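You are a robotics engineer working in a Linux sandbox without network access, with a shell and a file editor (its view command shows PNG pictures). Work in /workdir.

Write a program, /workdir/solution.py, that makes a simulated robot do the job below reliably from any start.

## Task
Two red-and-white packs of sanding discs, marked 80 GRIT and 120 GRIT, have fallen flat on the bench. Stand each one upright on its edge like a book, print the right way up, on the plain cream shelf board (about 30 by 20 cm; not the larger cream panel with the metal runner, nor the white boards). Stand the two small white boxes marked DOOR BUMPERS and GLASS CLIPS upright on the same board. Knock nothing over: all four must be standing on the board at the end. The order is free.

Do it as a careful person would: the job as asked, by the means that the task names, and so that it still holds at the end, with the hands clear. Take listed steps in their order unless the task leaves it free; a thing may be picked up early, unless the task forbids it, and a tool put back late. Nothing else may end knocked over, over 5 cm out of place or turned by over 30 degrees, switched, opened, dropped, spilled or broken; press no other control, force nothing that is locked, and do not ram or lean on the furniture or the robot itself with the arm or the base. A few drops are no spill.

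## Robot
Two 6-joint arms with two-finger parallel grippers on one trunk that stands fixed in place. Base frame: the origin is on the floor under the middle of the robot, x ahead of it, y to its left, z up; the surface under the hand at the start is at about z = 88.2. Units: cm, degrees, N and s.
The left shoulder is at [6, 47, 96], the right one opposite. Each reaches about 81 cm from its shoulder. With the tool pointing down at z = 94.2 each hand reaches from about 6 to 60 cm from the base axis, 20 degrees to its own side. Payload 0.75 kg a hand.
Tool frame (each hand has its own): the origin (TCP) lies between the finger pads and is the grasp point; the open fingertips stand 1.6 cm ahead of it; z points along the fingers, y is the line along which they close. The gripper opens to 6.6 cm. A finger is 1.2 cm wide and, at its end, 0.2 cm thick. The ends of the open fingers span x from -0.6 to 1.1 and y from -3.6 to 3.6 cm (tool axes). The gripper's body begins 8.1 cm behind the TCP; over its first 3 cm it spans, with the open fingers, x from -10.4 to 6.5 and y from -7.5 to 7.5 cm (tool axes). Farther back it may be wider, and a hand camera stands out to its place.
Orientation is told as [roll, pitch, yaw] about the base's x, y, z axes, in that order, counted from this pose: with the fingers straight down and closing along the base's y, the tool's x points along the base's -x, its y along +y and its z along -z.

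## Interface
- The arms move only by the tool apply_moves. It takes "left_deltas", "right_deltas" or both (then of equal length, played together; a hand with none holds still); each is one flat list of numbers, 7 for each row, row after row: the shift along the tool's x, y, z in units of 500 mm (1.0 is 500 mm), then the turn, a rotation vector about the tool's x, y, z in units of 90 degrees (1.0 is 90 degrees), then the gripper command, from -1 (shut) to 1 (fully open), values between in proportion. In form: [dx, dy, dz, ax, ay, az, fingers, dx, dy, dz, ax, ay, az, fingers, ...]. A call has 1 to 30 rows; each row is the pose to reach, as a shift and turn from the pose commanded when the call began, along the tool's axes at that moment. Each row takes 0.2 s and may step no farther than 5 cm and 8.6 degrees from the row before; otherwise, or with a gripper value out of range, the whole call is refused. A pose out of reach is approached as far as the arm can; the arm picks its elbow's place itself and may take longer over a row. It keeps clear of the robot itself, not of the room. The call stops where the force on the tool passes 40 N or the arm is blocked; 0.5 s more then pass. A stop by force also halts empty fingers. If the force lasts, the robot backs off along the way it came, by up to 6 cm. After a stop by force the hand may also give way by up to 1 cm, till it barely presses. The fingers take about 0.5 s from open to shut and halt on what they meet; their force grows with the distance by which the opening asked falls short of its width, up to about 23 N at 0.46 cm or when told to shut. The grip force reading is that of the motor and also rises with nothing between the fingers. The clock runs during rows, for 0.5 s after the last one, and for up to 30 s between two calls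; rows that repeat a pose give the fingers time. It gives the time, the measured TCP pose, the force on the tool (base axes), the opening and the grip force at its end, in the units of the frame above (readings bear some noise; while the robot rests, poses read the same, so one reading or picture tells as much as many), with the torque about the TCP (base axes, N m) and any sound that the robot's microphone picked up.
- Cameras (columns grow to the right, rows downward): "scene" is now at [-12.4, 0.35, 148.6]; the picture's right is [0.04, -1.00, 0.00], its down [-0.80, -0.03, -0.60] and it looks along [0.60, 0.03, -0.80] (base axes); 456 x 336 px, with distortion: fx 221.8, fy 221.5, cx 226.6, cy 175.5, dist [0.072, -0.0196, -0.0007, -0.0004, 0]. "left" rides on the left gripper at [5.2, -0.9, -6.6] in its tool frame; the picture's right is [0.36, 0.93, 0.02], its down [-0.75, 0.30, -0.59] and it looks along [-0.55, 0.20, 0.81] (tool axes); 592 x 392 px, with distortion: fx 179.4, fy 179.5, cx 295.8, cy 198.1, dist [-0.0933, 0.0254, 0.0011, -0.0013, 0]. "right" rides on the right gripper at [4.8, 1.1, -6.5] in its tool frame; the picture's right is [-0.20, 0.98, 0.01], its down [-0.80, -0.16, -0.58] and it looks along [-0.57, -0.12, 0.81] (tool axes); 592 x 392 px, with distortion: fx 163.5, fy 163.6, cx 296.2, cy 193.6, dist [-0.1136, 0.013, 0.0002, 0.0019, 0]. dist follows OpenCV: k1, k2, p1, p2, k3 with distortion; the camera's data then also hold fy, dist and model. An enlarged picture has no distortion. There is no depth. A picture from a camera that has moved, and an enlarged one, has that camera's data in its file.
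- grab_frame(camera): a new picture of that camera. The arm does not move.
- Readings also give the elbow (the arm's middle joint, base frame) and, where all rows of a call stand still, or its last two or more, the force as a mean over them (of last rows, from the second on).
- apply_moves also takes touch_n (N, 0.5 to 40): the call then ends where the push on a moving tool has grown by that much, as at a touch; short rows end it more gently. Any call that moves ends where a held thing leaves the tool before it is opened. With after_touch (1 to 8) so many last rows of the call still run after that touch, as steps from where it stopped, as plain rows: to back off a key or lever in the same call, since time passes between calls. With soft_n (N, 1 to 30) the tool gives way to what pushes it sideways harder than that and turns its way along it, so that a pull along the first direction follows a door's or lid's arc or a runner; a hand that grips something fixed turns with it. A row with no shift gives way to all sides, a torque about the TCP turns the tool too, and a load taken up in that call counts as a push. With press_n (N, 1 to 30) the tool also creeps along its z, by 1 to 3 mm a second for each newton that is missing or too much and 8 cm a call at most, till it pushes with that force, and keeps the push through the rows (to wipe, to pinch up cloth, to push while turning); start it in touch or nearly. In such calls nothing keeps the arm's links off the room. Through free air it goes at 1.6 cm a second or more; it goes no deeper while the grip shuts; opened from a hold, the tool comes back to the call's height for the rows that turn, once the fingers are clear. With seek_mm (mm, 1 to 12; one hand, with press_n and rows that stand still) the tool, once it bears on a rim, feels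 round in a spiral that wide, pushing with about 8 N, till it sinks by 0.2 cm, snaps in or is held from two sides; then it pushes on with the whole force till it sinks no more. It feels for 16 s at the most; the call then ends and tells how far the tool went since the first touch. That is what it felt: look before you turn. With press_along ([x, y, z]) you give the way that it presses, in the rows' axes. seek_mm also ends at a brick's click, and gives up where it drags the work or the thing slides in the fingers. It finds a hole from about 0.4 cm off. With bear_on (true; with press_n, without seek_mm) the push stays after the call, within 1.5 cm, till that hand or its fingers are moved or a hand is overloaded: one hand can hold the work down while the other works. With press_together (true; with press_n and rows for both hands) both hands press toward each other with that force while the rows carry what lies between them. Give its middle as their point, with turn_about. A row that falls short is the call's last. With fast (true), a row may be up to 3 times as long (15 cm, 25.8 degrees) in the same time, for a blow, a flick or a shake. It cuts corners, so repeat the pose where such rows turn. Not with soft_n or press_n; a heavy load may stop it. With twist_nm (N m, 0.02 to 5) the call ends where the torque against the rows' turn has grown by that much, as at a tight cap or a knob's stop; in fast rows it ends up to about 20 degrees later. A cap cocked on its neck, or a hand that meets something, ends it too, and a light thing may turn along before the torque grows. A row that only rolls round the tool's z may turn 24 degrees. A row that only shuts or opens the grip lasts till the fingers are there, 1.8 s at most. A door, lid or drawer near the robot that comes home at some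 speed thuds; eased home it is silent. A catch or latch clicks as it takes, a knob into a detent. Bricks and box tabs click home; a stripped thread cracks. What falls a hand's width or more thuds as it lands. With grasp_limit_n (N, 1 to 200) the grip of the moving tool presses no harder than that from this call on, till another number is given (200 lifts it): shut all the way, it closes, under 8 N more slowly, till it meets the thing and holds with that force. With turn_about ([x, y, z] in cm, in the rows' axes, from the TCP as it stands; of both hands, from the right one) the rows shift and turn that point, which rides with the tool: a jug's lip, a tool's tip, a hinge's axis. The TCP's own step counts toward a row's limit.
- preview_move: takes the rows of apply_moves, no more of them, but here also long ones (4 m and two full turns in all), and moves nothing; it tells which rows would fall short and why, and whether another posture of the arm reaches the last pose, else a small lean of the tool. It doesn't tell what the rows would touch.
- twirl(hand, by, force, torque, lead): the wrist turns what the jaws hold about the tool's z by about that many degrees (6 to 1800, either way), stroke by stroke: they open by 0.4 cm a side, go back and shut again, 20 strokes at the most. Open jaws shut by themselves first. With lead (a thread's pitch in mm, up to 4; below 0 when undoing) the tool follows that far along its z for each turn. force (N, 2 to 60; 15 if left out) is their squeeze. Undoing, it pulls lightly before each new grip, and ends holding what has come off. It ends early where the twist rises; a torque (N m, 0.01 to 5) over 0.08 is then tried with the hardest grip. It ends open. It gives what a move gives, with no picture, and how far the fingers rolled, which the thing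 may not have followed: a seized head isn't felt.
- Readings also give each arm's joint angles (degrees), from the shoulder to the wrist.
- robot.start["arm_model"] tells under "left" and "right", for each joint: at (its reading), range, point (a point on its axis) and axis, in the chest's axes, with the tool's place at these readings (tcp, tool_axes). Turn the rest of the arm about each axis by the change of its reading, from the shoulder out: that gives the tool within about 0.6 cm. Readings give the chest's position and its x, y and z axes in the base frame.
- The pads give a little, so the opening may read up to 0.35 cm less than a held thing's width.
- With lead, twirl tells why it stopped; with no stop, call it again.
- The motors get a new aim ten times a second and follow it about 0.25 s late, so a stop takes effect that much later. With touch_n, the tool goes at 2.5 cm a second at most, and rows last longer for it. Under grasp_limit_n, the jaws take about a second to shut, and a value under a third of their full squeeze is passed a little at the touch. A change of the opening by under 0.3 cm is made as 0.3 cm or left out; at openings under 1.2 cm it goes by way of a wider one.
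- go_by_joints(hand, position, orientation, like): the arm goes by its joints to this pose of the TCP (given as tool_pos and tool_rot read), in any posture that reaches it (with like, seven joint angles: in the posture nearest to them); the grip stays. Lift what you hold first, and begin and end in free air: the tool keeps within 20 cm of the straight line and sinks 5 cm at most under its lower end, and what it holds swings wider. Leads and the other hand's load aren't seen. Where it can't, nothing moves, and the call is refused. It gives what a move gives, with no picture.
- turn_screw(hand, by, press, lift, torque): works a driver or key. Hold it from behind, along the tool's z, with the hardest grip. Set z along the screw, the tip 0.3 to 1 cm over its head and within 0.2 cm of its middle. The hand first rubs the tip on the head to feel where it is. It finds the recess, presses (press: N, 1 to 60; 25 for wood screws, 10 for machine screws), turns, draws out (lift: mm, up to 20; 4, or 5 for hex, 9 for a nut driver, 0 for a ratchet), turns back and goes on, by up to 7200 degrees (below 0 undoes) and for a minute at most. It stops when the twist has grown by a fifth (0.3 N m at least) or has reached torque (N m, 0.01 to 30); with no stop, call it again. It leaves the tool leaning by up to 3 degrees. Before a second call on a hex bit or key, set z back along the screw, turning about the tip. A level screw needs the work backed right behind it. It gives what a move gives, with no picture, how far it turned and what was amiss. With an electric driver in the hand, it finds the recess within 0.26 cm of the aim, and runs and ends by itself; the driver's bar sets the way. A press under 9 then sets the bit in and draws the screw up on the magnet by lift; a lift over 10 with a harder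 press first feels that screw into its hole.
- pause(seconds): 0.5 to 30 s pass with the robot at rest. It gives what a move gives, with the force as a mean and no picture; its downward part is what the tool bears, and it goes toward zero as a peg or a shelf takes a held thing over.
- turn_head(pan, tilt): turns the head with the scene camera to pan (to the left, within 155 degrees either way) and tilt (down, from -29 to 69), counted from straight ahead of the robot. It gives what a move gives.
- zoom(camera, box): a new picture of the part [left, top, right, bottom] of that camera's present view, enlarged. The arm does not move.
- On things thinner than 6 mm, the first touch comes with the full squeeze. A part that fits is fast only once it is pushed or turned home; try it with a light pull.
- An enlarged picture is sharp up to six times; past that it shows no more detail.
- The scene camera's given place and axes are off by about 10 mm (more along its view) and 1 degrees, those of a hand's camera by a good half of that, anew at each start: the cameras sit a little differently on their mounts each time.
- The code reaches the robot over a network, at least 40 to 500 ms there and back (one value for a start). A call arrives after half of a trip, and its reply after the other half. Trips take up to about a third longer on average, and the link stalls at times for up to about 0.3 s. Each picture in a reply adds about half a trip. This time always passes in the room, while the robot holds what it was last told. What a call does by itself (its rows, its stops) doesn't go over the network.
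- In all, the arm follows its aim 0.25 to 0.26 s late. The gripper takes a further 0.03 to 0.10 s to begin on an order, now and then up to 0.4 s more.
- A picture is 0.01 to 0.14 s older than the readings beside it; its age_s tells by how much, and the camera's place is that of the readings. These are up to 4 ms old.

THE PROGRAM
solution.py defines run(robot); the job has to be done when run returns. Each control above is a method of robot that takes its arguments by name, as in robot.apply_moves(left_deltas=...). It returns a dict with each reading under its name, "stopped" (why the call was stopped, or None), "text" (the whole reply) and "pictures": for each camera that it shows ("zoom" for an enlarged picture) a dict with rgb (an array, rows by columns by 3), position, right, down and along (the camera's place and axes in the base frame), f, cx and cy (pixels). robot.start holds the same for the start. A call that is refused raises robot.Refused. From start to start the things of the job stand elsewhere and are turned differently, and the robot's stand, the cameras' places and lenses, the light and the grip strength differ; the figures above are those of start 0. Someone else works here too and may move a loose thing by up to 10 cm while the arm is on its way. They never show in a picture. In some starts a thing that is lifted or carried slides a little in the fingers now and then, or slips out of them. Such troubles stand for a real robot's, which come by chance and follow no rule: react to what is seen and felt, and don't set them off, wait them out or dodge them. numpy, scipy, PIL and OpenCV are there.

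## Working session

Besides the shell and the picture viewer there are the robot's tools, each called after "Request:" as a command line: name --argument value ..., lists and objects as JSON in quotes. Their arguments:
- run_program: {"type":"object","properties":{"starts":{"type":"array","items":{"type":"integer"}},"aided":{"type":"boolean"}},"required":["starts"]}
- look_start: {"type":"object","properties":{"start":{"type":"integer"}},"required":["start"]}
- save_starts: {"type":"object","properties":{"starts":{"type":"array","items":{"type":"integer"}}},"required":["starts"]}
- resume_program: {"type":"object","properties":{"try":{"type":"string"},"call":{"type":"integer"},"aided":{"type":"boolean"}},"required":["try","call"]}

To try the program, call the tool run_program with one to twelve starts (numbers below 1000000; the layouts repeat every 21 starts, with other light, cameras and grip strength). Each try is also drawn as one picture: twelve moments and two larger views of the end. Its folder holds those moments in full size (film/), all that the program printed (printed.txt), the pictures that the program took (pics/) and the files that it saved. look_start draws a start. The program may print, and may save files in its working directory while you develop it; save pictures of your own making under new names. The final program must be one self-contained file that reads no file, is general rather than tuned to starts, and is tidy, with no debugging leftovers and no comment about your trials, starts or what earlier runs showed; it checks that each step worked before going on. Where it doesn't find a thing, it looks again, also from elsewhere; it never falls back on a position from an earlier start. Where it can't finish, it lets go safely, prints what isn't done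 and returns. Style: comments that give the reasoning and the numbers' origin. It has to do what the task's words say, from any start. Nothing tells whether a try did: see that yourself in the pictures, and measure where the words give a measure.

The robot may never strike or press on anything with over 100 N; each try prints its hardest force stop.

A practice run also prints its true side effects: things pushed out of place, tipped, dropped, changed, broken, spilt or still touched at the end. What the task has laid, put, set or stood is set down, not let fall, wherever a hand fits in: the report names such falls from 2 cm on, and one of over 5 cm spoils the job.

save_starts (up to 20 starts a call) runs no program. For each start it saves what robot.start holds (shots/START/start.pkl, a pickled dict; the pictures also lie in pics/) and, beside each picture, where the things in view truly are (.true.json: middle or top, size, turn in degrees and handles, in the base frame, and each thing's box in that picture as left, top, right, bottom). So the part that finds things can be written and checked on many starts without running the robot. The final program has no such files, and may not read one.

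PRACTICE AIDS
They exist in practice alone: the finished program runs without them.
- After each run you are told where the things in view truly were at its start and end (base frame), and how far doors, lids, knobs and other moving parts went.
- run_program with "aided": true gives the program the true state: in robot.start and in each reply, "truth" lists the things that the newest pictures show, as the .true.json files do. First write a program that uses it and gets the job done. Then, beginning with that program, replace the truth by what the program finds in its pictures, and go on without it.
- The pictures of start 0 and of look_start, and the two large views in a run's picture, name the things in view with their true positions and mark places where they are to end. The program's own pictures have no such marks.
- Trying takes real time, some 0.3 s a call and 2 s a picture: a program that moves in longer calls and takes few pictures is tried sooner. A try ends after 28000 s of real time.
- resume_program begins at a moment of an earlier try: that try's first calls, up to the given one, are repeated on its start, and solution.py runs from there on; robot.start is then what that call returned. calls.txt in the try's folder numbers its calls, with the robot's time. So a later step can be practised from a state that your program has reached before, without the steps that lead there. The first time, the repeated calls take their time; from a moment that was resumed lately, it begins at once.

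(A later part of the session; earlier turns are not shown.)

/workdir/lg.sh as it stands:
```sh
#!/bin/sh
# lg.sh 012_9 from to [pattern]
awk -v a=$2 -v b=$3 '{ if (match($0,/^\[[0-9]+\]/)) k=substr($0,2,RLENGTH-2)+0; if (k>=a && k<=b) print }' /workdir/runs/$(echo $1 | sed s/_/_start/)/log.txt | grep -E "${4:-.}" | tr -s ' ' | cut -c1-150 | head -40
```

```bash
cd /workdir && cat src/e_plan.py
```

```text
# ----------------------------------------------------------------------------------------------
# Planning. Only a carton's thickness fits between the fingers, so it is always held by its front
# and back. One that lies flat has to stick out over the bench's edge for that. Grasps, places
# and ways are chosen by costs, where 1 is a slight drawback and 10 a real risk.
# ----------------------------------------------------------------------------------------------

CARRY = 2.8                         # over the board; under 5 cm over the bench, should the thing slip out
OVER_FLAT, OVER_ALL = 4.0, 18.0     # over a lying pack and over a standing one, if there is no way round


def room(points, obstacles):
    """The least distance of each set of points from the obstacles."""
    return np.min([obstacle.distance(points).min(-1) for obstacle in obstacles], axis=0)


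def strain(arm, *poses):
    """The cost of working near the end of the arm's reach."""
    spare = np.min([leeway(arm.joints_for(pose)) for pose in poses], axis=0)
    return np.where(spare > 2, 6 * ramp(spare, 16, 2) ** 2, np.inf)


def near_tools(bench, points):
    """The cost of bringing each set of points near a power tool, whose body juts 4.5 cm beyond its foot."""
    return 12 * ramp(bench.tools.query(points[..., :2], distance_upper_bound=10)[0].min(-1), 10, 4) ** 2


def tool_at(rotation, tip):
    return frame(rotation, tip - rotation @ TIP)


def backed(pose, cm):
    """The tool drawn back along its fingers."""
    return shifted(pose, -np.asarray(cm)[..., None] * pose[..., :3, 2])


def hover(pose):
    """From just before a thing to where the hand's camera sees its inked top.

    The camera sits on the tool's x side and looks across the fingers. From underneath it would see
    little but the room, so a hand that slants by more than 45 degrees that way is tipped down.
    """
    excess = np.maximum(np.degrees(np.arcsin(-0.999 * pose[..., 2, 0])) - 45, 0)
    return shifted(backed(pose, excess / 6) @ frame(about(Y, excess), np.zeros(3)), (-2, 0, 4.5))


def way_out(hold, size):
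    """How far the tool has to draw back from a hold to have its fingertips 1 cm off the carton."""
    tip, way = placed(hold, TIP[None])[..., 0, :], hold[..., :3, 2]
    return ((size / 2 + 1 + tip * np.sign(way)) / np.maximum(abs(way), 1e-6))[..., ::2].min(-1)


@lru_cache(None)
def holds_of(arm, size):
    """Poses of the tool on a carton, in the carton's frame; their costs, and their directions."""
    depths = size[2] / 2 - np.array([1.6, 2.4, 3.2, 4, 5])
    x, z, slant, roll = grid(np.linspace(-1, 1, 9) * (size[0] / 2 - 1.6), np.r_[depths, -depths],
                             np.arange(-175, 176, 7), (0, 180)).T
    holds = tool_at(about(Y, 180 - slant) @ about(UP, roll), np.c_[x, 0 * x, z])
    clear = room(placed(holds, np.vstack(arm.hand_parts(0)[2:])), [Thing(None, size, np.eye(4))]) > 1
    # A deep hold has some length to spare if the carton slides; one over its middle doesn't twist.
    depth = np.minimum(size[0] / 2 - abs(x) + 0.8, size[2] / 2 - abs(z))
    costs = (5 - depth) ** 2 / 4 + (x / 2.5) ** 2 + (slant / 45) ** 2 + 3 * (z < 0)
    return holds[clear], costs[clear], (slant + 2 * roll)[clear]


class Grasp:
    """The open fingers go round a thing at `entry`. Once held, it is at `start`, the tool at start @ hold."""

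    def __init__(self, arm, hold, entry, start, cost):
        self.arm, self.hold, self.entry, self.start, self.cost = arm, hold, entry, start, cost


def tipped(bench, thing, angle):
    """A flat carton's pose with its free end raised, and the tool's shift from there to the entry.

    The hand is too thick to come level over the robot's deck. So it comes in at this angle, and
    its lower finger raises the carton to the same angle before the fingers shut.
    """
    ends = np.vstack([side * (thing.pose[:3, :3] * thing.size / 2).T[::2] for side in (1, -1)])
    end = ends[(unit(ends) @ bench.outward).argmax()]
    under = thing.middle - thing.size[1] / 2 * UP
    tip = turned(np.eye(4), angle * unit(np.cross(end, UP)), under - end)
    slack = (FULL_OPENING - thing.size[1]) / 2      # two thirds of the lower finger's go to the upper
    return tip @ thing.pose, under + end - placed(tip, (under + end)[None])[0] + 0.67 * slack * tip[:3, 2]


def grasps_of(bench, thing, obstacles):
    """The best grasp from each direction in which an arm can take the thing, best first."""
    best = {}
    for arm, angle in product(bench.arms, (4, 12, 19, 26) if thing.lies_flat else (0,)):
        holds, costs, directions = holds_of(arm, tuple(thing.size))
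        start, sink = tipped(bench, thing, angle) if angle else (thing.pose, np.zeros(3))
        entry = shifted(start @ holds, sink)
        before = backed(entry, way_out(holds, thing.size))
        lifted = shifted(start @ holds, (bench.shelf + CARRY - thing.bottom) * UP)
        costs = costs + (angle / 22) ** 2 + strain(arm, entry, before, hover(before), lifted)
        left = np.flatnonzero(np.isfinite(costs))
        fingers = placed(entry[left], arm.hand[:2 * len(FINGER)])
        left = left[(room(fingers, [bench.top]) > 0.6) & (room(fingers, [thing]) > 0.3)]
        poses = np.array([entry[left], before[left]])
        body = arm.room_to_body(arm.joints_for(poses)).min(0)
        hand = room(placed(poses, arm.hand), obstacles[1:]).min(0)
        under = room(placed(poses[0], arm.hand[2 * len(FINGER):]), [bench.top])
        costs[left] += (5 * ramp(np.minimum(hand, under), 3, 0.7) ** 2 + 3 * ramp(body, 1.3, 0.3) ** 2
                        + near_tools(bench, placed(poses, arm.hand[::3])).max(0))
        for i in left[(np.minimum(hand, under) > 0.7) & (body > 0.3)]:
            key = arm.side, directions[i]
            if key not in best or costs[i] < best[key].cost:
                best[key] = Grasp(arm, holds[i], entry[i], start, costs[i])
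    return sorted(best.values(), key=lambda grasp: grasp.cost)[:30]


class Choices:
    """The places on the board where a thing could stand, with the cost of each by each grasp."""

    def __init__(self, bench, thing, grasps, rest):
        spots = grid(np.arange(-12, 12.1, 1.2), np.arange(-7.2, 7.3, 1.2), np.arange(0, 360, 15))
        places = bench.board.pose @ resting(spots, rest, thing.size, BOARD.size[2] / 2)
        margin = bench.margin(thing.at(places))
        places, spots, margin = places[margin > 1.2], spots[margin > 1.2], margin[margin > 1.2]
        # Well inside the rim, square to it, and on the side from which the thing comes.
        own = (4 * ramp(margin, 3.2, 1) ** 2 + 0.4 * (spots[:, 2] % 90 > 0)
               + 0.06 * np.linalg.norm(places[:, :3, 3] - thing.middle, axis=1))
        self.thing, self.grasps, self.places, self.costs = thing, grasps, places, []
        for grasp in grasps:
            tool = places @ grasp.hold
            swing = abs(grasp.arm.joints_for(tool) - grasp.arm.joints_for(grasp.entry)).max(1)
            self.costs.append(own + grasp.cost + swing / 150
                              + strain(grasp.arm, tool, shifted(tool, CARRY * UP),
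                                       backed(tool, way_out(grasp.hold, thing.size))))
        self.costs = np.reshape(self.costs, (len(grasps), len(places)))
        self.least = self.costs.min(0, initial=30)

    def crowding(self, other, earlier):
        """The cost of each place for being near another thing, and for one's barring the other's way.

        `other` is that thing now and at its place; `earlier` tells whether it gets there first.
        """
        mine = self.thing, self.thing.at(self.places)
        (_, barring), (start, goal) = (other, mine) if earlier else (mine, other)
        way, aside = (goal.middle - start.middle)[..., :2], (barring.middle - start.middle)[..., :2]
        share = np.clip((way * aside).sum(-1) / ((way * way).sum(-1) + 1e-6), 0, 1)
        barred = ramp(np.linalg.norm(aside - share[..., None] * way, axis=-1), 8, 3)
        space = other[1].separation(mine[1])
        return 12 * ramp(space, 5, 0) ** 2 + 100 * ramp(space, 1.3, -5) + 3 * barred


def arrange(choices, standing):
    """The cost of each place for the first thing, with room left for those that follow.

    From many beginnings, each thing in turn takes the place that is best for it.
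    """
    fixed = [sum(choice.crowding((other, other), True) for other in standing) for choice in choices]
    own = [choice.least + costs for choice, costs in zip(choices, fixed)]

    @lru_cache(None)
    def crowding(i, j, place):
        return choices[i].crowding((choices[j].thing, choices[j].thing.at(choices[j].places[place])), j < i)

    def attempt():
        picks = [RANDOM.choice(np.flatnonzero(costs < costs.min() + 5)) for costs in own]
        for _ in range(3):
            total = 0
            for i in RANDOM.permutation(len(picks)):
                shared = sum((crowding(i, j, pick) for j, pick in enumerate(picks) if j != i), 0 * own[i])
                picks[i] = (own[i] + shared).argmin()
                total += own[i][picks[i]] + shared[picks[i]] / 2
        return total, picks

    _, picks = min(attempt() for _ in range(40))
    return fixed[0] + sum(crowding(0, j, pick) for j, pick in enumerate(picks) if j)


def find_way(bench, arm, thing, hold, goal, obstacles):
    """Poses of a thing from where it is to the goal, all as low as the goal; None if there are none.

    The way is straight, or leads by one or two stops at which the thing is as level as at the goal.
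    What is carried from the bench's edge may first go inward, just as it is.
    """
    floor = thing.at(goal).bottom
    start = shifted(thing.pose, (floor - thing.bottom) * UP)
    way_there, slid = (goal - start)[:3, 3], thing.at(goal).lies_flat
    # Stops lie well over the bench, and short of the tools and fittings at its back.
    nearest, furthest = max(-7, bench.overhang(goal[:3, 3])), max(start[0, 3], goal[0, 3]) + 3
    # What is nearer than 2 cm at either end may stay that near.
    needs = [min(2.0, other.separation(thing.at(np.array([start, goal]))).min() - 0.3) for other in obstacles]

    def stop(share):
        point = start[:3, 3] + share * way_there + RANDOM.normal(size=3) * RANDOM.uniform(2, 10)
        point -= max(bench.overhang(point) - nearest, 0) * bench.outward
        yaw = RANDOM.normal() * RANDOM.choice((0, 30, 120)) * (not slid)    # what is slid can't be turned
        return frame(about(UP, yaw) @ goal[:3, :3], (min(point[0], furthest), point[1], goal[2, 3]))

    def length(stops):
        # A stretch counts more while the thing isn't yet upright, and where a slip would take it off the bench.
        poses = np.array([start, *stops, goal])
        cm, degrees = gap(poses[:-1], poses[1:])
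        tilted = poses[:-1, 2, :3] @ goal[2, :3] < 0.9
        risk = 1.5 * ramp(bench.overhang(poses[:, :3, 3]), -8, -2) * (not slid)
        return (cm + degrees / 8) @ (1 + risk[:-1] + risk[1:]) + cm @ tilted

    routes = [[]] + [[stop(share) for share in np.sort(RANDOM.random(1 + k % 2))] for k in range(400)]
    inward = bench.overhang(thing.middle) + 7
    if inward > 1 and not slid:
        routes += [[shifted(start, -inward * bench.outward), *stops] for stops in routes[:200]]
    for stops in sorted(routes, key=length)[:2 * len(routes) // 3]:
        poses = sweep(start, *stops, goal)
        poses = shifted(poses, np.outer(floor - thing.at(poses).bottom, UP))
        if (all(other.separation(thing.at(poses)).min() > need for other, need in zip(obstacles, needs))
                and arm.can_follow(poses @ hold, 2)
                and room(placed(poses @ hold, arm.hand), obstacles).min() > 0.7):
            return poses
    return None


def plan_placing(bench, thing, grasps, later):
    """The cheapest grasp, and the thing's way from there to just over a place on the board.

    `later` holds the things that follow, each with its grasps. A thing that can't be brought
    upright in one go is stood on its side, to be taken again.
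    """
    obstacles = bench.obstacles(thing)
    standing = [other for other in obstacles[2:] if bench.stands_on_board(other)]
    later = [Choices(bench, other, its_grasps, UPRIGHT) for other, its_grasps in later]
    for rest, height in ((UPRIGHT, CARRY), (UPRIGHT, OVER_FLAT), (UPRIGHT, OVER_ALL),
                         (ON_SIDE, CARRY), (ON_SIDE.T, CARRY)):
        choice = Choices(bench, thing, grasps, rest)
        space = np.min([other.separation(thing.at(choice.places)) for other in obstacles[2:]], axis=0, initial=9)
        costs = np.where(space > 1, choice.costs + arrange([choice, *later], standing), np.inf)
        for grasp, row in zip(grasps, costs):
            hand = room(placed(choice.places[row < np.inf] @ grasp.hold, grasp.arm.hand[::3]), obstacles[1:])
            row[row < np.inf] += np.where(hand > 1.2, 3 * ramp(hand, 3, 1.2) ** 2, np.inf)
        for _ in range(min(40, np.isfinite(costs).sum())):
            g, p = np.unravel_index(costs.argmin(), costs.shape)
            grasp, place = grasps[g], choice.places[p]
            leaving = backed(place @ grasp.hold, np.linspace(0, way_out(grasp.hold, thing.size), 4))
            if room(placed(leaving, grasp.arm.hand), obstacles).min() > 1.2:
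                way = find_way(bench, grasp.arm, thing.at(grasp.start), grasp.hold,
                               shifted(place, height * UP), obstacles)
                if way is not None:
                    return grasp, np.concatenate([way, sweep(way[-1], shifted(place, CARRY * UP))[2:]])
            # What is much like this choice would likely fail in the same way.
            alike = gap(place, choice.places)[0] < 3
            costs += 0.7 * alike
            costs[g] += 0.3 + 2 * alike
            costs[g, p] = np.inf
    raise Trouble('there is no way to bring it onto the board')


class Shove:
    """A way for an arm's fingertips that moves a thing to where it is easier to take, by these grasps."""

    def __init__(self, arm, way, grasps, cost):
        self.arm, self.way, self.grasps, self.cost = arm, way, grasps, cost


def sliding_way(bench, thing, goal):
    """An arm, and the way of its open fingertips as they bear on a flat carton and draw it to the goal."""
    # They bear behind its middle, so that it can't see-saw over the bench's edge.
    spot = thing.middle + thing.size[1] / 2 * UP - 0.13 * thing.size[0] * bench.outward
    yaw, slant = grid(np.arange(0, 360, 15), np.arange(-45, 46, 15)).T
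    tools = tool_at(about(UP, heading(bench.outward) + yaw) @ about(Y, 180 - slant), spot)
    holds = inverse(thing.pose) @ tools
    costs = np.array([strain(arm, tools, hover(shifted(tools, UP)), goal @ holds) + (slant / 20) ** 2
                      + abs(np.sin(np.radians(yaw))) + abs(arm.joints_for(tools)[:, 5]) / 200
                      + 20 * ramp(room(placed(tools, arm.hand), bench.obstacles(thing)), 2, 0.7)
                      for arm in bench.arms])
    for k in np.argsort(costs, axis=None)[:min(6, np.isfinite(costs).sum())]:
        arm, i = bench.arms[k // len(holds)], k % len(holds)
        way = find_way(bench, arm, thing, holds[i], goal, bench.obstacles(thing))
        if way is not None:
            return arm, shifted(tools[i], (way[:, :3, 3] - thing.middle) * (1, 1, 0))
    return None


def plan_sliding(bench, thing):
    """The best shove that draws a flat carton part way over the bench's edge; None if there is none."""
    obstacles, along = bench.obstacles(thing), np.cross(UP, bench.outward)
    face, top = np.sign(thing.pose[2, 1]) * UP, unit(thing.pose[:3, 2] * (1, 1, 0))
    foothold = 0.2 * thing.size[0]      # how far its middle stays inside the edge
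    nearest = thing.middle - (bench.overhang(thing.middle) + foothold) * bench.outward
    nearest = frame(np.column_stack([np.cross(face, top), face, top]),
                    np.r_[nearest[:2], bench.level + thing.size[1] / 2])
    best = None
    for shift in sorted(np.arange(-45, 46, 3), key=abs):
        there, effort = thing.at(shifted(nearest, shift * along)), 0.8 + 0.12 * abs(shift)
        if best and best.cost < effort + 1.2:
            break
        if abs(there.middle[1]) < 45 and min(other.separation(there) for other in obstacles[1:]) > 1:
            grasps = grasps_of(bench, there, obstacles)
            if grasps and (best is None or effort + grasps[0].cost < best.cost):
                sliding = sliding_way(bench, thing, there.pose)
                if sliding:
                    best = Shove(*sliding, grasps, effort + grasps[0].cost)
    return best


def plan_turning(bench, thing):
    """The best shove that turns a standing carton; None if there is none.

    Far out, the hand has to slant along the arm, and so can't take a carton that faces it squarely.
    Pushed low down near one end, the carton turns about its other end and doesn't tip.
    """
    obstacles, shoves = bench.obstacles(thing), []
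    for away, end, angle in product((thing.pose[:3, 1], -thing.pose[:3, 1]), (-1, 1), (20, 35)):
        aside = end * np.cross(away, UP)
        half = abs(aside @ thing.pose[:3, :3]) @ thing.size / 2
        spot = thing.middle + (half - 1.3) * aside - thing.size[1] / 2 * away
        spot[2] = thing.bottom + 0.9 * thing.size[1]
        swing = turned(np.eye(4), end * angle * UP, thing.middle - 0.8 * half * aside)
        there, push = thing.at(swing @ thing.pose), placed(swing, spot[None])[0] - spot
        if any(other.separation(there) < min(1.5, other.separation(thing) - 0.1) for other in obstacles[1:]):
            continue
        grasps = grasps_of(bench, there, obstacles)
        for arm, yaw, slant in product(bench.arms, range(-45, 46, 15), (30, 45, 56, 66)):
            tool = tool_at(about(UP, heading(push) + yaw) @ about(Y, 180 - slant), spot)
            ends = shifted(tool, np.array([-1.8 * unit(push), push]))
            hand = placed(ends, np.vstack(arm.hand_parts(0)))
            cost = (2 + angle / 35 + (grasps[0].cost if grasps else 15) + (yaw / 45) ** 2
                    + strain(arm, *ends, hover(ends[0])) + near_tools(bench, hand).max())
            if (np.isfinite(cost) and room(hand, obstacles).min() > 1
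                    and room(hand[0], [thing]) > 0.8 and room(hand[1], [there]) > -0.6):
                shoves.append(Shove(arm, sweep(*ends), grasps, cost))
    return min(shoves, key=lambda shove: shove.cost, default=None)
```

```bash
cd /workdir && cat src/f_job.py
```

```text
# ----------------------------------------------------------------------------------------------
# The job. Each round looks at the whole bench, takes one step with one carton, and parks the arm,
# so whatever has been moved or has slipped is simply found where it now is.
# ----------------------------------------------------------------------------------------------

# How far a pose may be off, as three shifts along the tool's axes and three turns about them.
ARM_UNKNOWN = (1.5, 1.5, 1.5, 4, 4, 4)
ARM_SIGHTED = (0.3, 0.3, 0.3, 1, 1, 1)
ARM_MOVED_ON = (0.8, 0.8, 0.8, 2, 2, 2)
IN_HAND = (1.3, 0.3, 1.3, 1.5, 15, 1.5)     # it can slide and swing between the pads
BEARING = 3     # N on a carton that is slid; the joints' friction adds about 5 N to it


def sight(bench, arm, thing, sigma):
    """Checks that a thing is still in its place, and corrects the arm by where its camera sees it."""
    seen, support = fit_near(arm.look().looking_past(bench.things, thing), thing, sigma, arm.pose)
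    now = bench.look_at(thing)
    if now is None:     # gone, or only hidden behind the arm
        moved = support < 0.7 or gap(seen, thing.pose)[0] > 1 + 2 * sigma[0]
    else:
        moved = gap(now, thing.pose)[0] > 0.6 or gap(now, thing.pose)[1] > 4
    if moved:
        raise Trouble('it has been moved')
    if support > 0.7:
        arm.learn(thing.pose @ inverse(seen) @ arm.pose)
    return support > 0.7


def come_before(bench, arm, thing, pose):
    """Brings the tool to a pose that is just clear of a thing, guided by the hand's camera."""
    arm.swing_to(hover(pose))
    if not sight(bench, arm, thing, ARM_UNKNOWN):
        raise Trouble("the hand's camera doesn't see it")
    arm.move_to(pose, 1.5)
    sight(bench, arm, thing, ARM_SIGHTED)
    arm.settle(pose)


def slide(bench, thing, shove):
    arm = shove.arm
    come_before(bench, arm, thing, shifted(shove.way[0], UP))
    arm.step_to(shifted(shove.way[0], 0.2 * UP))
    arm.play(np.array([arm.aim] * 8), press_n=BEARING)
    arm.move(shove.way, 0.6, press_n=BEARING)
    thing.pose = shifted(thing.pose, (shove.way[-1] - shove.way[0])[:3, 3])
    arm.move_to(shifted(arm.pose, 3 * UP), 1.0)


def push_round(bench, thing, shove):
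    arm = shove.arm
    arm.grip(0)
    come_before(bench, arm, thing, shove.way[0])
    arm.move(shove.way, 0.4)
    arm.move(shove.way[::-1], 1.0)


def take(bench, thing, grasp):
    """Goes round a thing step by step, watching that the hand keeps up, and shuts the fingers on it."""
    arm, before = grasp.arm, backed(grasp.entry, way_out(grasp.hold, thing.size))
    come_before(bench, arm, thing, before)
    try:
        for pose in sweep(before, grasp.entry)[1:]:
            arm.step_to(pose)
            if gap(arm.pose, pose)[0] > 0.9:
                raise Trouble('the hand is held back')
        if thing.lies_flat:
            arm.move(sweep(grasp.entry, grasp.start @ grasp.hold), 1.0)
        arm.grip(0)
        if abs(arm.opening - thing.size[1]) > 0.8:
            raise Trouble('it is not between the fingers')
    except Trouble:
        arm.grip(FULL_OPENING)
        arm.move_to(before, 1.0)
        raise


def watch_held(bench, arm, thing):
    """Brings a held thing's pose up to date; tells whether either camera saw it.

    The hand's camera shows how it sits in the fingers. The scene camera shows where the hand has
    truly brought it, but is the poorer judge of the distance along its own line of sight.
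    """
    near, support = fit_near(arm.look(), thing, IN_HAND, arm.pose)
    in_hand = support > 0.7
    if in_hand:
        thing.pose = near
    far = bench.look_at(thing, ARM_MOVED_ON if in_hand else IN_HAND, arm.pose)
    if far is not None:
        ray = unit(far[:3, 3] - bench.whole.pose[:3, 3])
        thing.pose = shifted(far, (0.9 if in_hand else 0.3) * (thing.middle - far[:3, 3]) @ ray * ray)
        if in_hand:
            arm.offset += thing.middle - near[:3, 3]
    return in_hand or far is not None


def carry(bench, thing, grasp, way, later):
    """Brings a held thing over its place.

    It is looked at before it crosses the board's rim, and at the end. If it has slid in the
    fingers, or the board has been moved, the rest of the way is planned anew.
    """
    arm, hold = grasp.arm, grasp.hold
    for _ in range(10):
        at_rim = bench.board.separation(thing.at(shifted(way, -CARRY * UP))) < 2.5
        stop = at_rim.argmax() or len(way) - 1
        with suppress(Trouble):     # the look that follows tells what has happened
            arm.move_to(way[0] @ hold, 1.2)
            arm.move(way[:stop + 1] @ hold, 2.0)
        thing.pose = arm.pose @ inverse(hold)
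        if not arm.is_holding:
            raise Trouble('it has slipped out of the fingers')
        seen = watch_held(bench, arm, thing)
        hold, way = inverse(thing.pose) @ arm.pose, way[stop:]
        cm, degrees = gap(thing.pose, way[0])
        if bench.board_has_moved() or cm > 1.2 or degrees > 7:
            _, way = plan_placing(bench, thing, [Grasp(arm, hold, arm.pose, thing.pose, 0)], later)
        elif len(way) == 1:
            arm.settle(way[0] @ hold)
            thing.pose = way[0]
            return
        elif not seen:      # it may have slid down as far as the bench, so it needs the board's height more
            way = shifted(way, BOARD.size[2] * UP)
    raise Trouble("it doesn't stay put in the fingers")


def set_down(bench, arm, thing):
    """Lowers a held thing till it is borne: the hand then sinks no more."""
    hold, heights = inverse(thing.pose) @ arm.pose, []
    for _ in range(40):
        try:
            arm.step_to(shifted(arm.pose, -np.clip(thing.bottom - bench.shelf - 1, 0.45, 1.2) * UP))
        except Trouble:     # after a stop the robot may have backed off, so the count begins anew
            heights = []
        thing.pose = arm.pose @ inverse(hold)
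        heights.append(arm.pose[2, 3])
        borne = len(heights) > 2 and heights[-3] - heights[-1] < 0.33
        if borne or not arm.is_holding or thing.bottom < bench.level - 1.5:
            break
    with suppress(Trouble):
        arm.follow([aim_for(arm.joints, 0)], 1.0)       # stop pressing


def let_go(arm):
    """Opens the fingers and draws them back by more than the deepest hold, as far as the arm can."""
    arm.grip(FULL_OPENING)
    ways = (sweep(arm.pose, backed(arm.pose, cm)) for cm in (8, 6, 4, 2))
    way = next((way for way in ways if arm.can_follow(way)), None)
    if way is not None:
        arm.move(way, 1.2)


def stand_on_board(bench, thing, grasps, later):
    grasp, way = plan_placing(bench, thing, grasps, later)
    take(bench, thing, grasp)
    arm = grasp.arm
    try:
        carry(bench, thing, grasp, way, later)
    finally:
        if arm.is_holding:
            set_down(bench, arm, thing)
            with suppress(Trouble):
                let_go(arm)
        bench.expect_at_rest(thing)


def advance(bench, todo, shoves, failures):
    """One step toward standing the first of these things on the board.

    The more a thing has been shoved, the sooner it is taken as it is. The more often it has
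    given trouble, the more the choice of grasp is left to chance, so as not to repeat a failure.
    """
    plans = []
    for thing in todo:
        grasps = grasps_of(bench, thing, bench.obstacles(thing))
        cost = grasps[0].cost - 1.5 * shoves[thing] if grasps else np.inf
        shove = (plan_sliding if thing.lies_flat else plan_turning)(bench, thing) if cost > 2.5 else None
        if shove and shove.cost < cost:
            if thing is todo[0]:
                shoves[thing] += 1
                (slide if thing.lies_flat else push_round)(bench, thing, shove)
                return
            grasps = shove.grasps
        for grasp in grasps:
            grasp.cost += max(failures[thing] - 1, 0) * RANDOM.random()
        plans.append((thing, grasps))
    stand_on_board(bench, *plans[0], plans[1:])


def get_clear(arm):
    """Parks an empty hand, open. A move that is stopped on the way is tried again."""
    for _ in range(3):
        with suppress(Trouble):
            if not arm.is_parked:
                arm.park()
            if arm.asked < FULL_OPENING:
                arm.grip(FULL_OPENING)
            return


def run(robot):
    arms = [Arm(robot, side) for side in ('left', 'right')]
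    bench, rounds, shoves, failures = Bench(robot, arms), Counter(), Counter(), Counter()
    while True:
        for arm in arms:
            get_clear(arm)
        if not bench.survey():
            print("Not done: the shelf board or the bench's edge can't be found.")
            return
        # The boxes go first, and the farthest first: the tall packs would be in their way.
        # A thing that keeps giving trouble makes way for the others, and is given up in the end.
        left = [thing for thing in bench.things if not bench.stands_on_board(thing)]
        todo = sorted((thing for thing in left if rounds[thing] < 14), key=lambda thing: (
            failures[thing] // 5, thing.kind is PACK, -shoves[thing], -thing.middle[0]))
        if not todo:
            break
        rounds[todo[0]] += 1
        try:
            advance(bench, todo, shoves, failures)
        except Trouble as trouble:
            failures[todo[0]] += 1
            print(f'Trouble with a {todo[0].kind.name}: {trouble}. Looking again.')
    for thing in bench.missing:
        print(f"Not done: a {thing.kind.name} can't be found.")
    for thing in left:
        print(f'Not done: a {thing.kind.name} is not standing on the board.')
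    if not left and not bench.missing:
        print('Done: both packs and both boxes stand upright on the board.')
```

```bash
cd /workdir && cat src/d_bench.py
```

```text
# ----------------------------------------------------------------------------------------------
# The bench, as the scene camera sees it.
# ----------------------------------------------------------------------------------------------

# The ways in which a carton can rest.
RESTS = UPRIGHT, FLAT, ON_SIDE, ON_HEAD = np.eye(3), turn(90 * X), turn(90 * Y), turn(180 * X)


def resting(spots, rest, size, level):
    """The pose of a block that rests on a level at (x, y, yaw); of one such spot or of many."""
    height = level + abs(rest[2]) @ np.transpose(size) / 2
    return frame(about(UP, spots[..., 2]) @ rest, spots[..., :3] * (1, 1, 0) + np.multiply.outer(height, UP))


class Bench:
    """The board, the bench's height and front edge, the tools that stand on it, and the cartons."""

    def __init__(self, robot, arms):
        self.robot, self.arms = robot, arms
        self.correction, self.white, self.whole = np.eye(4), None, None
        self.board = self.level = self.shelf = self.edge = self.outward = self.top = self.tools = None
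        self.things = []        # the cartons whose places are known
        self.missing = [Thing(kind, kind.size, None) for kind in (PACK, PACK, BOX, BOX)]

    def survey(self):
        """Looks at the board and each carton, and searches for whatever isn't where it was.

        Tells whether the board and the bench's edge are known.
        """
        board_seen = self.board is not None and self.follow(self.board)
        self.missing += [thing for thing in self.things if not self.follow(thing)]
        self.things = [thing for thing in self.things if thing not in self.missing]
        for pan, tilt in ((0, 48), (18, 48), (-18, 48), (0, 38), (0, 56)):
            if board_seen and self.top and not self.missing:
                break
            self.face(pan, tilt)
            overview = self.overview()
            board_seen = board_seen or self.find_board(overview)
            if board_seen and (self.top or self.find_edge(overview)):
                for thing in list(self.missing):
                    if self.find(thing, overview):
                        self.missing.remove(thing)
                        self.things.append(thing)
                self.find_tools()
        return board_seen and self.top is not None

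    def face(self, pan, tilt):
        self.robot.turn_head(pan=pan, tilt=tilt)
        self.whole = self.view_of(self.robot.grab_frame(camera='scene')['pictures']['scene'])

    def view_of(self, picture):
        view = View(picture, camera_pose(picture) @ self.correction, self.white)
        self.white = view.white
        for arm in self.arms:
            for part in arm.parts():
                view.hide(part)
        return view

    def close_up(self, point, radius):
        """An enlarged picture that shows so many cm round a point."""
        rows, columns = self.whole.clear.shape
        depth = placed(inverse(self.whole.pose), point[None])[0, 2]
        half = min(self.whole.focal[1] * radius / depth, rows / 2 - 1) * np.array([columns / rows, 1])
        centre = np.clip(self.whole.pixels(point[None])[0], half, (columns, rows) - half - 1)
        box = [int(n) for n in (*centre - half, *centre + half)]
        return self.view_of(self.robot.zoom(camera='scene', box=box)['pictures']['zoom'])

    def overview(self):
        """All of the bench that the arms reach."""
        return self.close_up(self.whole.on_level([self.whole.centre], 88)[0], 45)

    def find_board(self, overview):
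        """Finds the board. The first time, its known size gives the camera's tilt and the bench's height."""
        level = self.level or 88
        sigma = (5, 5, 10, 0.01, 0.01, 0.01) if self.level else (5, 5, 10, 1.5, 1, 1)

        def rough_score(spots):
            poses = inverse(overview.pose) @ resting(spots, UPRIGHT, BOARD.size, level)
            return colour_score(overview, BOARD, BOARD.size, poses)

        def camera(x):
            return turned(view.pose, (x[4], x[5], 0), view.pose[:3, 3])

        def model(x):
            return inverse(camera(x)) @ resting(x, UPRIGHT, BOARD.size, x[3]), BOARD.size

        spots = grid(np.arange(25, 70, 2.5), np.arange(-35, 36, 2.5), np.arange(0, 180, 15))
        for _ in range(3):
            spot, _ = search(rough_score, spots, (1.5, 1.5, 8))
            view = self.close_up(np.r_[spot[:2], level], 19)
            for thing in self.things:
                view.hide(thing.corners)
            guess = np.r_[spot, level, 0, 0]
            x, support = best_of(fit_block(view, BOARD, model, guess, guess, sigma) for _ in range(4))
            # The larger panel fits only as a board that is much nearer than the bench can be.
            if support > 0.75 and abs(x[3] - level) < 6 and abs(x[4:]).max() < 3.5:
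                self.correction = self.correction @ inverse(view.pose) @ camera(x)
                self.whole.pose = overview.pose = camera(x)
                self.level, self.shelf = x[3], x[3] + BOARD.size[2]
                self.board = Thing(BOARD, BOARD.size, resting(x, UPRIGHT, BOARD.size, x[3]))
                return True
            spots = spots[np.linalg.norm(spots[:, :2] - spot[:2], axis=1) > 12]
        return False

    def find_edge(self, overview):
        """The front edge is the line where the lit top gives way to the shaded front."""
        along = np.arange(-50, 50, 1.0)
        lit = ramp(overview.light, -0.95, -0.35)        # the front's light is -0.9, the top's -0.4

        def step(lines):
            points = np.stack(np.broadcast_arrays(lines[:, :1] + lines[:, 1:] * along, along, self.level), -1)

            def at(image, cm):
                return sample(image, overview.pixels(points + cm * X))

            bare = at(overview.clear, -1) * (1 - at(overview.bright, 1))     # not a carton's or the board's edge
            return (bare * (at(lit, 0.35) - at(lit, -0.35) + at(lit, 1.5) - at(lit, -1.5)) / 2).mean(1)

        lines = grid(np.arange(10, self.board.corners[:, 0].min() + 4, 0.5), np.arange(-0.25, 0.25, 0.0125))
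        (x, slope), contrast = search(step, lines, (0.3, 0.007))
        if contrast > 0.15:
            self.edge, self.outward = np.array([x, 0, self.level]), unit(np.array([-1, slope, 0]))
            self.top = Thing(None, (100, 300, 20), frame(about(UP, heading(self.outward)),
                                                         self.edge - 50 * self.outward - 10 * UP))
        return self.top is not None

    def overhang(self, points):
        return (points - self.edge) @ self.outward

    def find_tools(self):
        """The spots of the bench that show dark, as the power tools' feet do. Shadows are lighter."""
        view = self.whole.without(thing.corners for thing in self.things)
        dark = (cv2.medianBlur(view.light, 5) < -1.15) * view.clear
        spots = grid(np.arange(20, 95), np.arange(-80, 81), (self.level,))
        self.tools = cKDTree(spots[(sample(dark, view.pixels(spots)) > 0.5) & (self.overhang(spots) < -8), :2])

    def at_rest(self, spots, rest, sizes):
        """Poses of a carton at these spots: on the bench, on the board, or aslant on the board's rim."""
        poses, axes = resting(spots, rest, sizes, self.level), self.board.pose[:3, :2]
        aside = (poses[:, :3, 3] - self.board.middle) @ axes
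        extent = (abs(axes.T @ poses[:, :3, :3]) * np.reshape(sizes, (-1, 1, 3))).sum(-1) / 2
        beyond = (abs(aside) - BOARD.size[:2] / 2) / extent     # 0: its middle on the rim; 1: clear of it
        rim = np.eye(2)[beyond.argmax(1)]
        beyond, extent = beyond.max(1), (extent * rim).sum(1)
        overlaps = self.board.separation(Thing(None, np.reshape(sizes, (-1, 3)).mean(0), poses)) < -0.2
        rise = BOARD.size[2] * overlaps / (1 + np.maximum(beyond, 0))
        slope = np.degrees(np.minimum(rise / extent, 0.35)) * (beyond > 0)
        tilt = turn(slope[:, None] * np.cross(UP, np.sign(aside) * rim @ axes.T))
        return frame(tilt @ poses[:, :3, :3], poses[:, :3, 3] + rise[:, None] * UP)

    def expect_at_rest(self, thing):
        """Takes a carton that has left the fingers to rest where it was, on the face that was lowest."""
        rest = max((rest @ about(UP, angle) for rest in RESTS for angle in (0, 180)),
                   key=lambda rest: rest[2] @ thing.pose[2, :3])
        spot = np.r_[thing.middle[:2], heading(thing.pose[:3, :3] @ rest[0])]
        thing.pose = self.at_rest(spot[None], rest, thing.size)[0]

    def rough_place(self, view, thing, rest):
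        """The pose of a carton that best suits the ink in view, and its score."""
        kind, size = thing.kind, thing.size
        ink = np.argwhere(cv2.blur(view.ink[kind.ink] * view.clear, (2, 2)) > 0.5)[:, ::-1]
        ground = view.on_level(ink, self.level + size[2] / 2) if len(ink) else np.zeros((0, 3))
        ink = ink[(ground[:, 0] < 92) & (abs(ground[:, 1]) < 65) & (self.overhang(ground) < 16)]
        if len(ink) < 5:
            return None, -1.0

        # Each guess (x, y, yaw, scale) lays some inked spot of the carton on some inked pixel.
        # Pixels in a large patch are drawn less often, so that a small patch gets its turn too.
        cells = ink // 16 @ (1, 1000)
        _, cell, count = np.unique(cells, return_inverse=True, return_counts=True)
        pixels = RANDOM.choice(ink, 3000, p=count[cell] ** -0.5 / (count[cell] ** -0.5).sum())
        spots = np.c_[np.zeros((3000, 2)), RANDOM.uniform(0, 360, 3000), np.ones(3000)]
        inked = RANDOM.choice(kind.spot[kind.spot_ink], 3000) * size / 2
        inked = placed(resting(spots, rest, size, self.level + 0.9), inked[:, None])[:, 0]
        spots[:, :2] = (view.on_level(pixels, inked[:, 2]) - inked)[:, :2]

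        def score(spots):
            sizes = spots[:, 3:] * size
            poses = self.at_rest(spots, rest, sizes)
            overlap = sum(ramp(other.separation(thing.at(poses)), -0.5, -2.5) for other in self.things)
            return (colour_score(view, kind, sizes, inverse(view.pose) @ poses)
                    - 10 * (spots[:, 3] - 1) ** 2 - overlap)

        spot, best = search(score, spots, (1, 1, 8, 0.02 if thing.pose is None else 0))
        return self.at_rest(spot[None], rest, size)[0], best

    def exact_place(self, view, thing, rest):
        """The carton as it rests so in this view, and the fit's support. A new one is also measured."""
        def model(x):
            size = thing.size * (1 + x[6] + x[7:])
            pose = shifted(varied(rough, x, axes), abs(rest[2]) @ (size - thing.size) / 2 * UP)
            return inverse(view.pose) @ pose, size

        rough, score = self.rough_place(view.without_ink_of(self.things), thing, rest)
        if score < 0.6:
            return None, 0.0
        view, axes = view.looking_past(self.things, thing.at(rough)), frame(UPRIGHT, rough[:3, 3])
        # Sizes vary by some percent, mostly all together; a pack's thickness varies by itself.
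        loose = np.array([0.06, 0.01, 0.05 if thing.kind is PACK else 0.01, 0.01])
        sigma = np.r_[self.freedom(thing.at(rough)) * (3, 3, 1, 1, 1, 2.5), loose * (1 if thing.pose is None else 0.01)]
        x, support = fit_block(view, thing.kind, model, np.zeros(10), np.zeros(10), sigma)
        pose, size = model(x)
        looks_right = colour_score(view, thing.kind, size, pose[None])[0] > 1.05
        return Thing(thing.kind, size, view.pose @ pose), support * looks_right

    def find(self, thing, overview):
        """Searches the whole bench for a carton; tells whether it was found."""
        overview = overview.without_ink_of(self.things)
        for _ in range(4):
            rough, score = best_of((self.rough_place(overview, thing, rest) for rest in RESTS), 2)
            if score < 0.6:
                break
            view = self.close_up(rough[:3, 3], 14)
            found, support = best_of((self.exact_place(view, thing, rest) for rest in RESTS), 1)
            if support > 0.72:
                thing.pose, thing.size = found.pose, found.size
                return True
            overview.hide(thing.at(rough).corners)
        return False

    def freedom(self, thing):
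        """How far a thing at rest may be from where it is believed to be; more if it is on the board's rim."""
        inside = (BOARD.size / 2 - abs(placed(inverse(self.board.pose), thing.middle[None])))[0, :2].min()
        aslant = inside < 1 and self.board.separation(thing) < 0.3
        return np.array([1, 1, 0.4, 4, 4, 4] if aslant else [1, 1, 0.02, 0.1, 0.1, 4])

    def look_at(self, thing, sigma=None, axes=None):
        """The pose of a thing that is near where it is believed to be; None if it isn't seen there."""
        if sigma is None:
            sigma, axes = self.freedom(thing), frame(UPRIGHT, thing.middle)
        view = self.close_up(thing.middle, 19 if thing is self.board else 13)
        pose, support = fit_near(view.looking_past(self.things, thing), thing, sigma, axes)
        return pose if support > 0.65 else None

    def follow(self, thing):
        """Brings a thing's pose up to date; tells whether it is still about there."""
        pose = self.look_at(thing)
        if pose is not None:
            thing.pose = pose
        return pose is not None

    def board_has_moved(self):
        before = self.board.corners
        if not self.follow(self.board):
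            self.find_board(self.overview())
        return self.board.distance(before).max() > 0.8

    def margin(self, thing):
        """How far inside the board's rim a thing is."""
        corners = placed(inverse(self.board.pose), thing.corners)
        return (self.board.size / 2 - abs(corners))[..., :2].min((-1, -2))

    def stands_on_board(self, thing):
        return thing.pose[2, 2] > 0.99 and abs(thing.bottom - self.shelf) < 0.9 and self.margin(thing) > 0

    def obstacles(self, thing):
        return [self.top, self.board] + [other for other in self.things if other is not thing]
```

```bash
cd /workdir && ./lg.sh 016_78 150 240 'plan_placing|> |survey|PLAN' ; cat dev/trace.py | head -80
```

```text
[164] plan_placing (<right slant 14 tip [0. 2.63] pitch 0 cost 0.3>, arr(2, 4, 4))
[164] > take <pack [54.02 0.46 94.58] yaw 131.0 up [-1. -0. 0.]> <right slant 14 tip [0. 2.63] pitch 0 cost 0.3>
[183] > set_down right <pack [54.26 0.53 97.38] yaw 9.7 up [-1. -0. -0.]>
[199] plan_placing (<right slant 14 tip [0. 2.63] pitch 0 cost 0.3>, arr(2, 4, 4))
[199] > take <pack [53.97 0.59 94.59] yaw 124.0 up [-1. -0. 0.]> <right slant 14 tip [0. 2.63] pitch 0 cost 0.3>
[218] > set_down right <pack [54.26 0.54 97.38] yaw 8.2 up [-1. -0. -0.]>
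[233] plan_placing (<right slant 14 tip [0. 2.63] pitch 0 cost 0.3>, arr(2, 4, 4))
[233] > take <pack [54.04 0.3 94.59] yaw 177.6 up [-1. -0. 0.]> <right slant 14 tip [0. 2.63] pitch 0 cost 0.3>
import time as _t
def _f(v):
    if isinstance(v,Thing): return f"<{v.kind.name[:5] if v.kind else ''} {_f(v.pose)}>"
    if isinstance(v,np.ndarray) and v.shape==(4,4): return f"{v[:3,3]} yaw {heading(v[:3,0]):.1f} up {v[2,:3]}"
    if isinstance(v,np.ndarray) and v.size>8: return f"arr{v.shape}"
    if isinstance(v,Grasp):
        d=v.hold[:3,2]; return f"<{v.arm.side} slant {np.degrees(np.arctan2(d[0],-d[2])):.0f} tip {placed(v.hold,TIP[None])[0,::2]} pitch {np.degrees(np.arcsin(np.clip(v.start[2,2],-1,1))):.0f} cost {v.cost:.1f}>"
    if isinstance(v,Shove): return f'<{v.arm.side} {(v.way[-1]-v.way[0])[:3,3]} cost {v.cost:.1f}>'
    if isinstance(v,Arm): return v.side
    if isinstance(v,(list,tuple)): return '('+', '.join(_f(x) for x in v[:4])+')'
    if isinstance(v,(float,np.floating)): return f'{v:.2f}'
    if isinstance(v,(Bench,View,Choices)): return ''
    if isinstance(v,Kind): return v.name[:5]
    return str(v)
_S=[None]
def _F(a): return _S[0].calls[-1]['reply'].get(a.side+'_force')
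def _wrap(owner,name,pre=False,post=None):
    if not (name in owner if isinstance(owner,dict) else hasattr(owner,name)): return
    f=owner[name] if isinstance(owner,dict) else getattr(owner,name)
    def g(*a,**k):
        if pre: log(f'[{len(_S[0].calls)}] >',name,*[_f(x) for x in a])
        try: r=f(*a,**k)
        except Trouble as e:
            if not getattr(e,'told',0): e.told=1; log(f'[{len(_S[0].calls)}] TROUBLE in',name,e)
            raise
        if post: log(f'[{len(_S[0].calls)}]  ',name,post(r,*a))
        return r
    if isinstance(owner,dict): owner[name]=g
    else: setattr(owner,name,g)
def _d(p,q): return f"{(p-q)[:3,3]} {turn_vector(p[:3,:3]@q[:3,:3].T).round(1)}"
for _n in ('slide','take','push_round','set_down'): _wrap(globals(),_n,True)
for _n in ('sight','come_before','advance'): _wrap(globals(),_n)
for _n in ('plan_placing',): _wrap(globals(),_n,post=lambda r,*a:_f(r))
_wrap(globals(),'fit_near',post=lambda r,v,t,s,p:f"{'hand' if v.clear.shape[1]>500 else 'scene'} {t.kind.name[:5]} {sys._getframe(2).f_code.co_name}/{sys._getframe(3).f_code.co_name} support {r[1]:.2f} {_d(r[0],t.pose)}"+_keep(v,t,s,p,r))
FITS=[]
def _keep(v,t,s,p,r): FITS.append((len(_S[0].calls),v.clear.shape[1]>500,t.kind.name,t.size,t.pose,s,p,r)); return ''
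_wrap(globals(),'fit_mount',post=lambda r,*a:f"{r[1]:.2f}")
for _n in ('find','find_board','find_edge'): _wrap(Bench,_n,post=lambda r,b,t,*a:_f(r)+(_f(t)+str(t.size) if r and isinstance(t,Thing) else ''))
_wrap(Arm,'move',post=lambda r,a,P,*x:f"{_d(a.pose,P[-1])} F {_F(a)} w {a.opening} q {a.joints.round()}")
_wrap(Arm,'step_to',post=lambda r,a,P,*x:f"{_d(a.pose,P)} F {_F(a)} w {a.opening} z {a.pose[2,3]:.2f}")
_wrap(Arm,'grip',post=lambda r,a,*x:f"F {_F(a)} w {a.opening}")
_wrap(Arm,'play')
work=run
def run(robot):
    _S[0]=robot=Spy(robot); t=_t.time()
    try: work(robot)
    finally: robot.save(); log('real',_t.time()-t,'cpu',_t.process_time())
```

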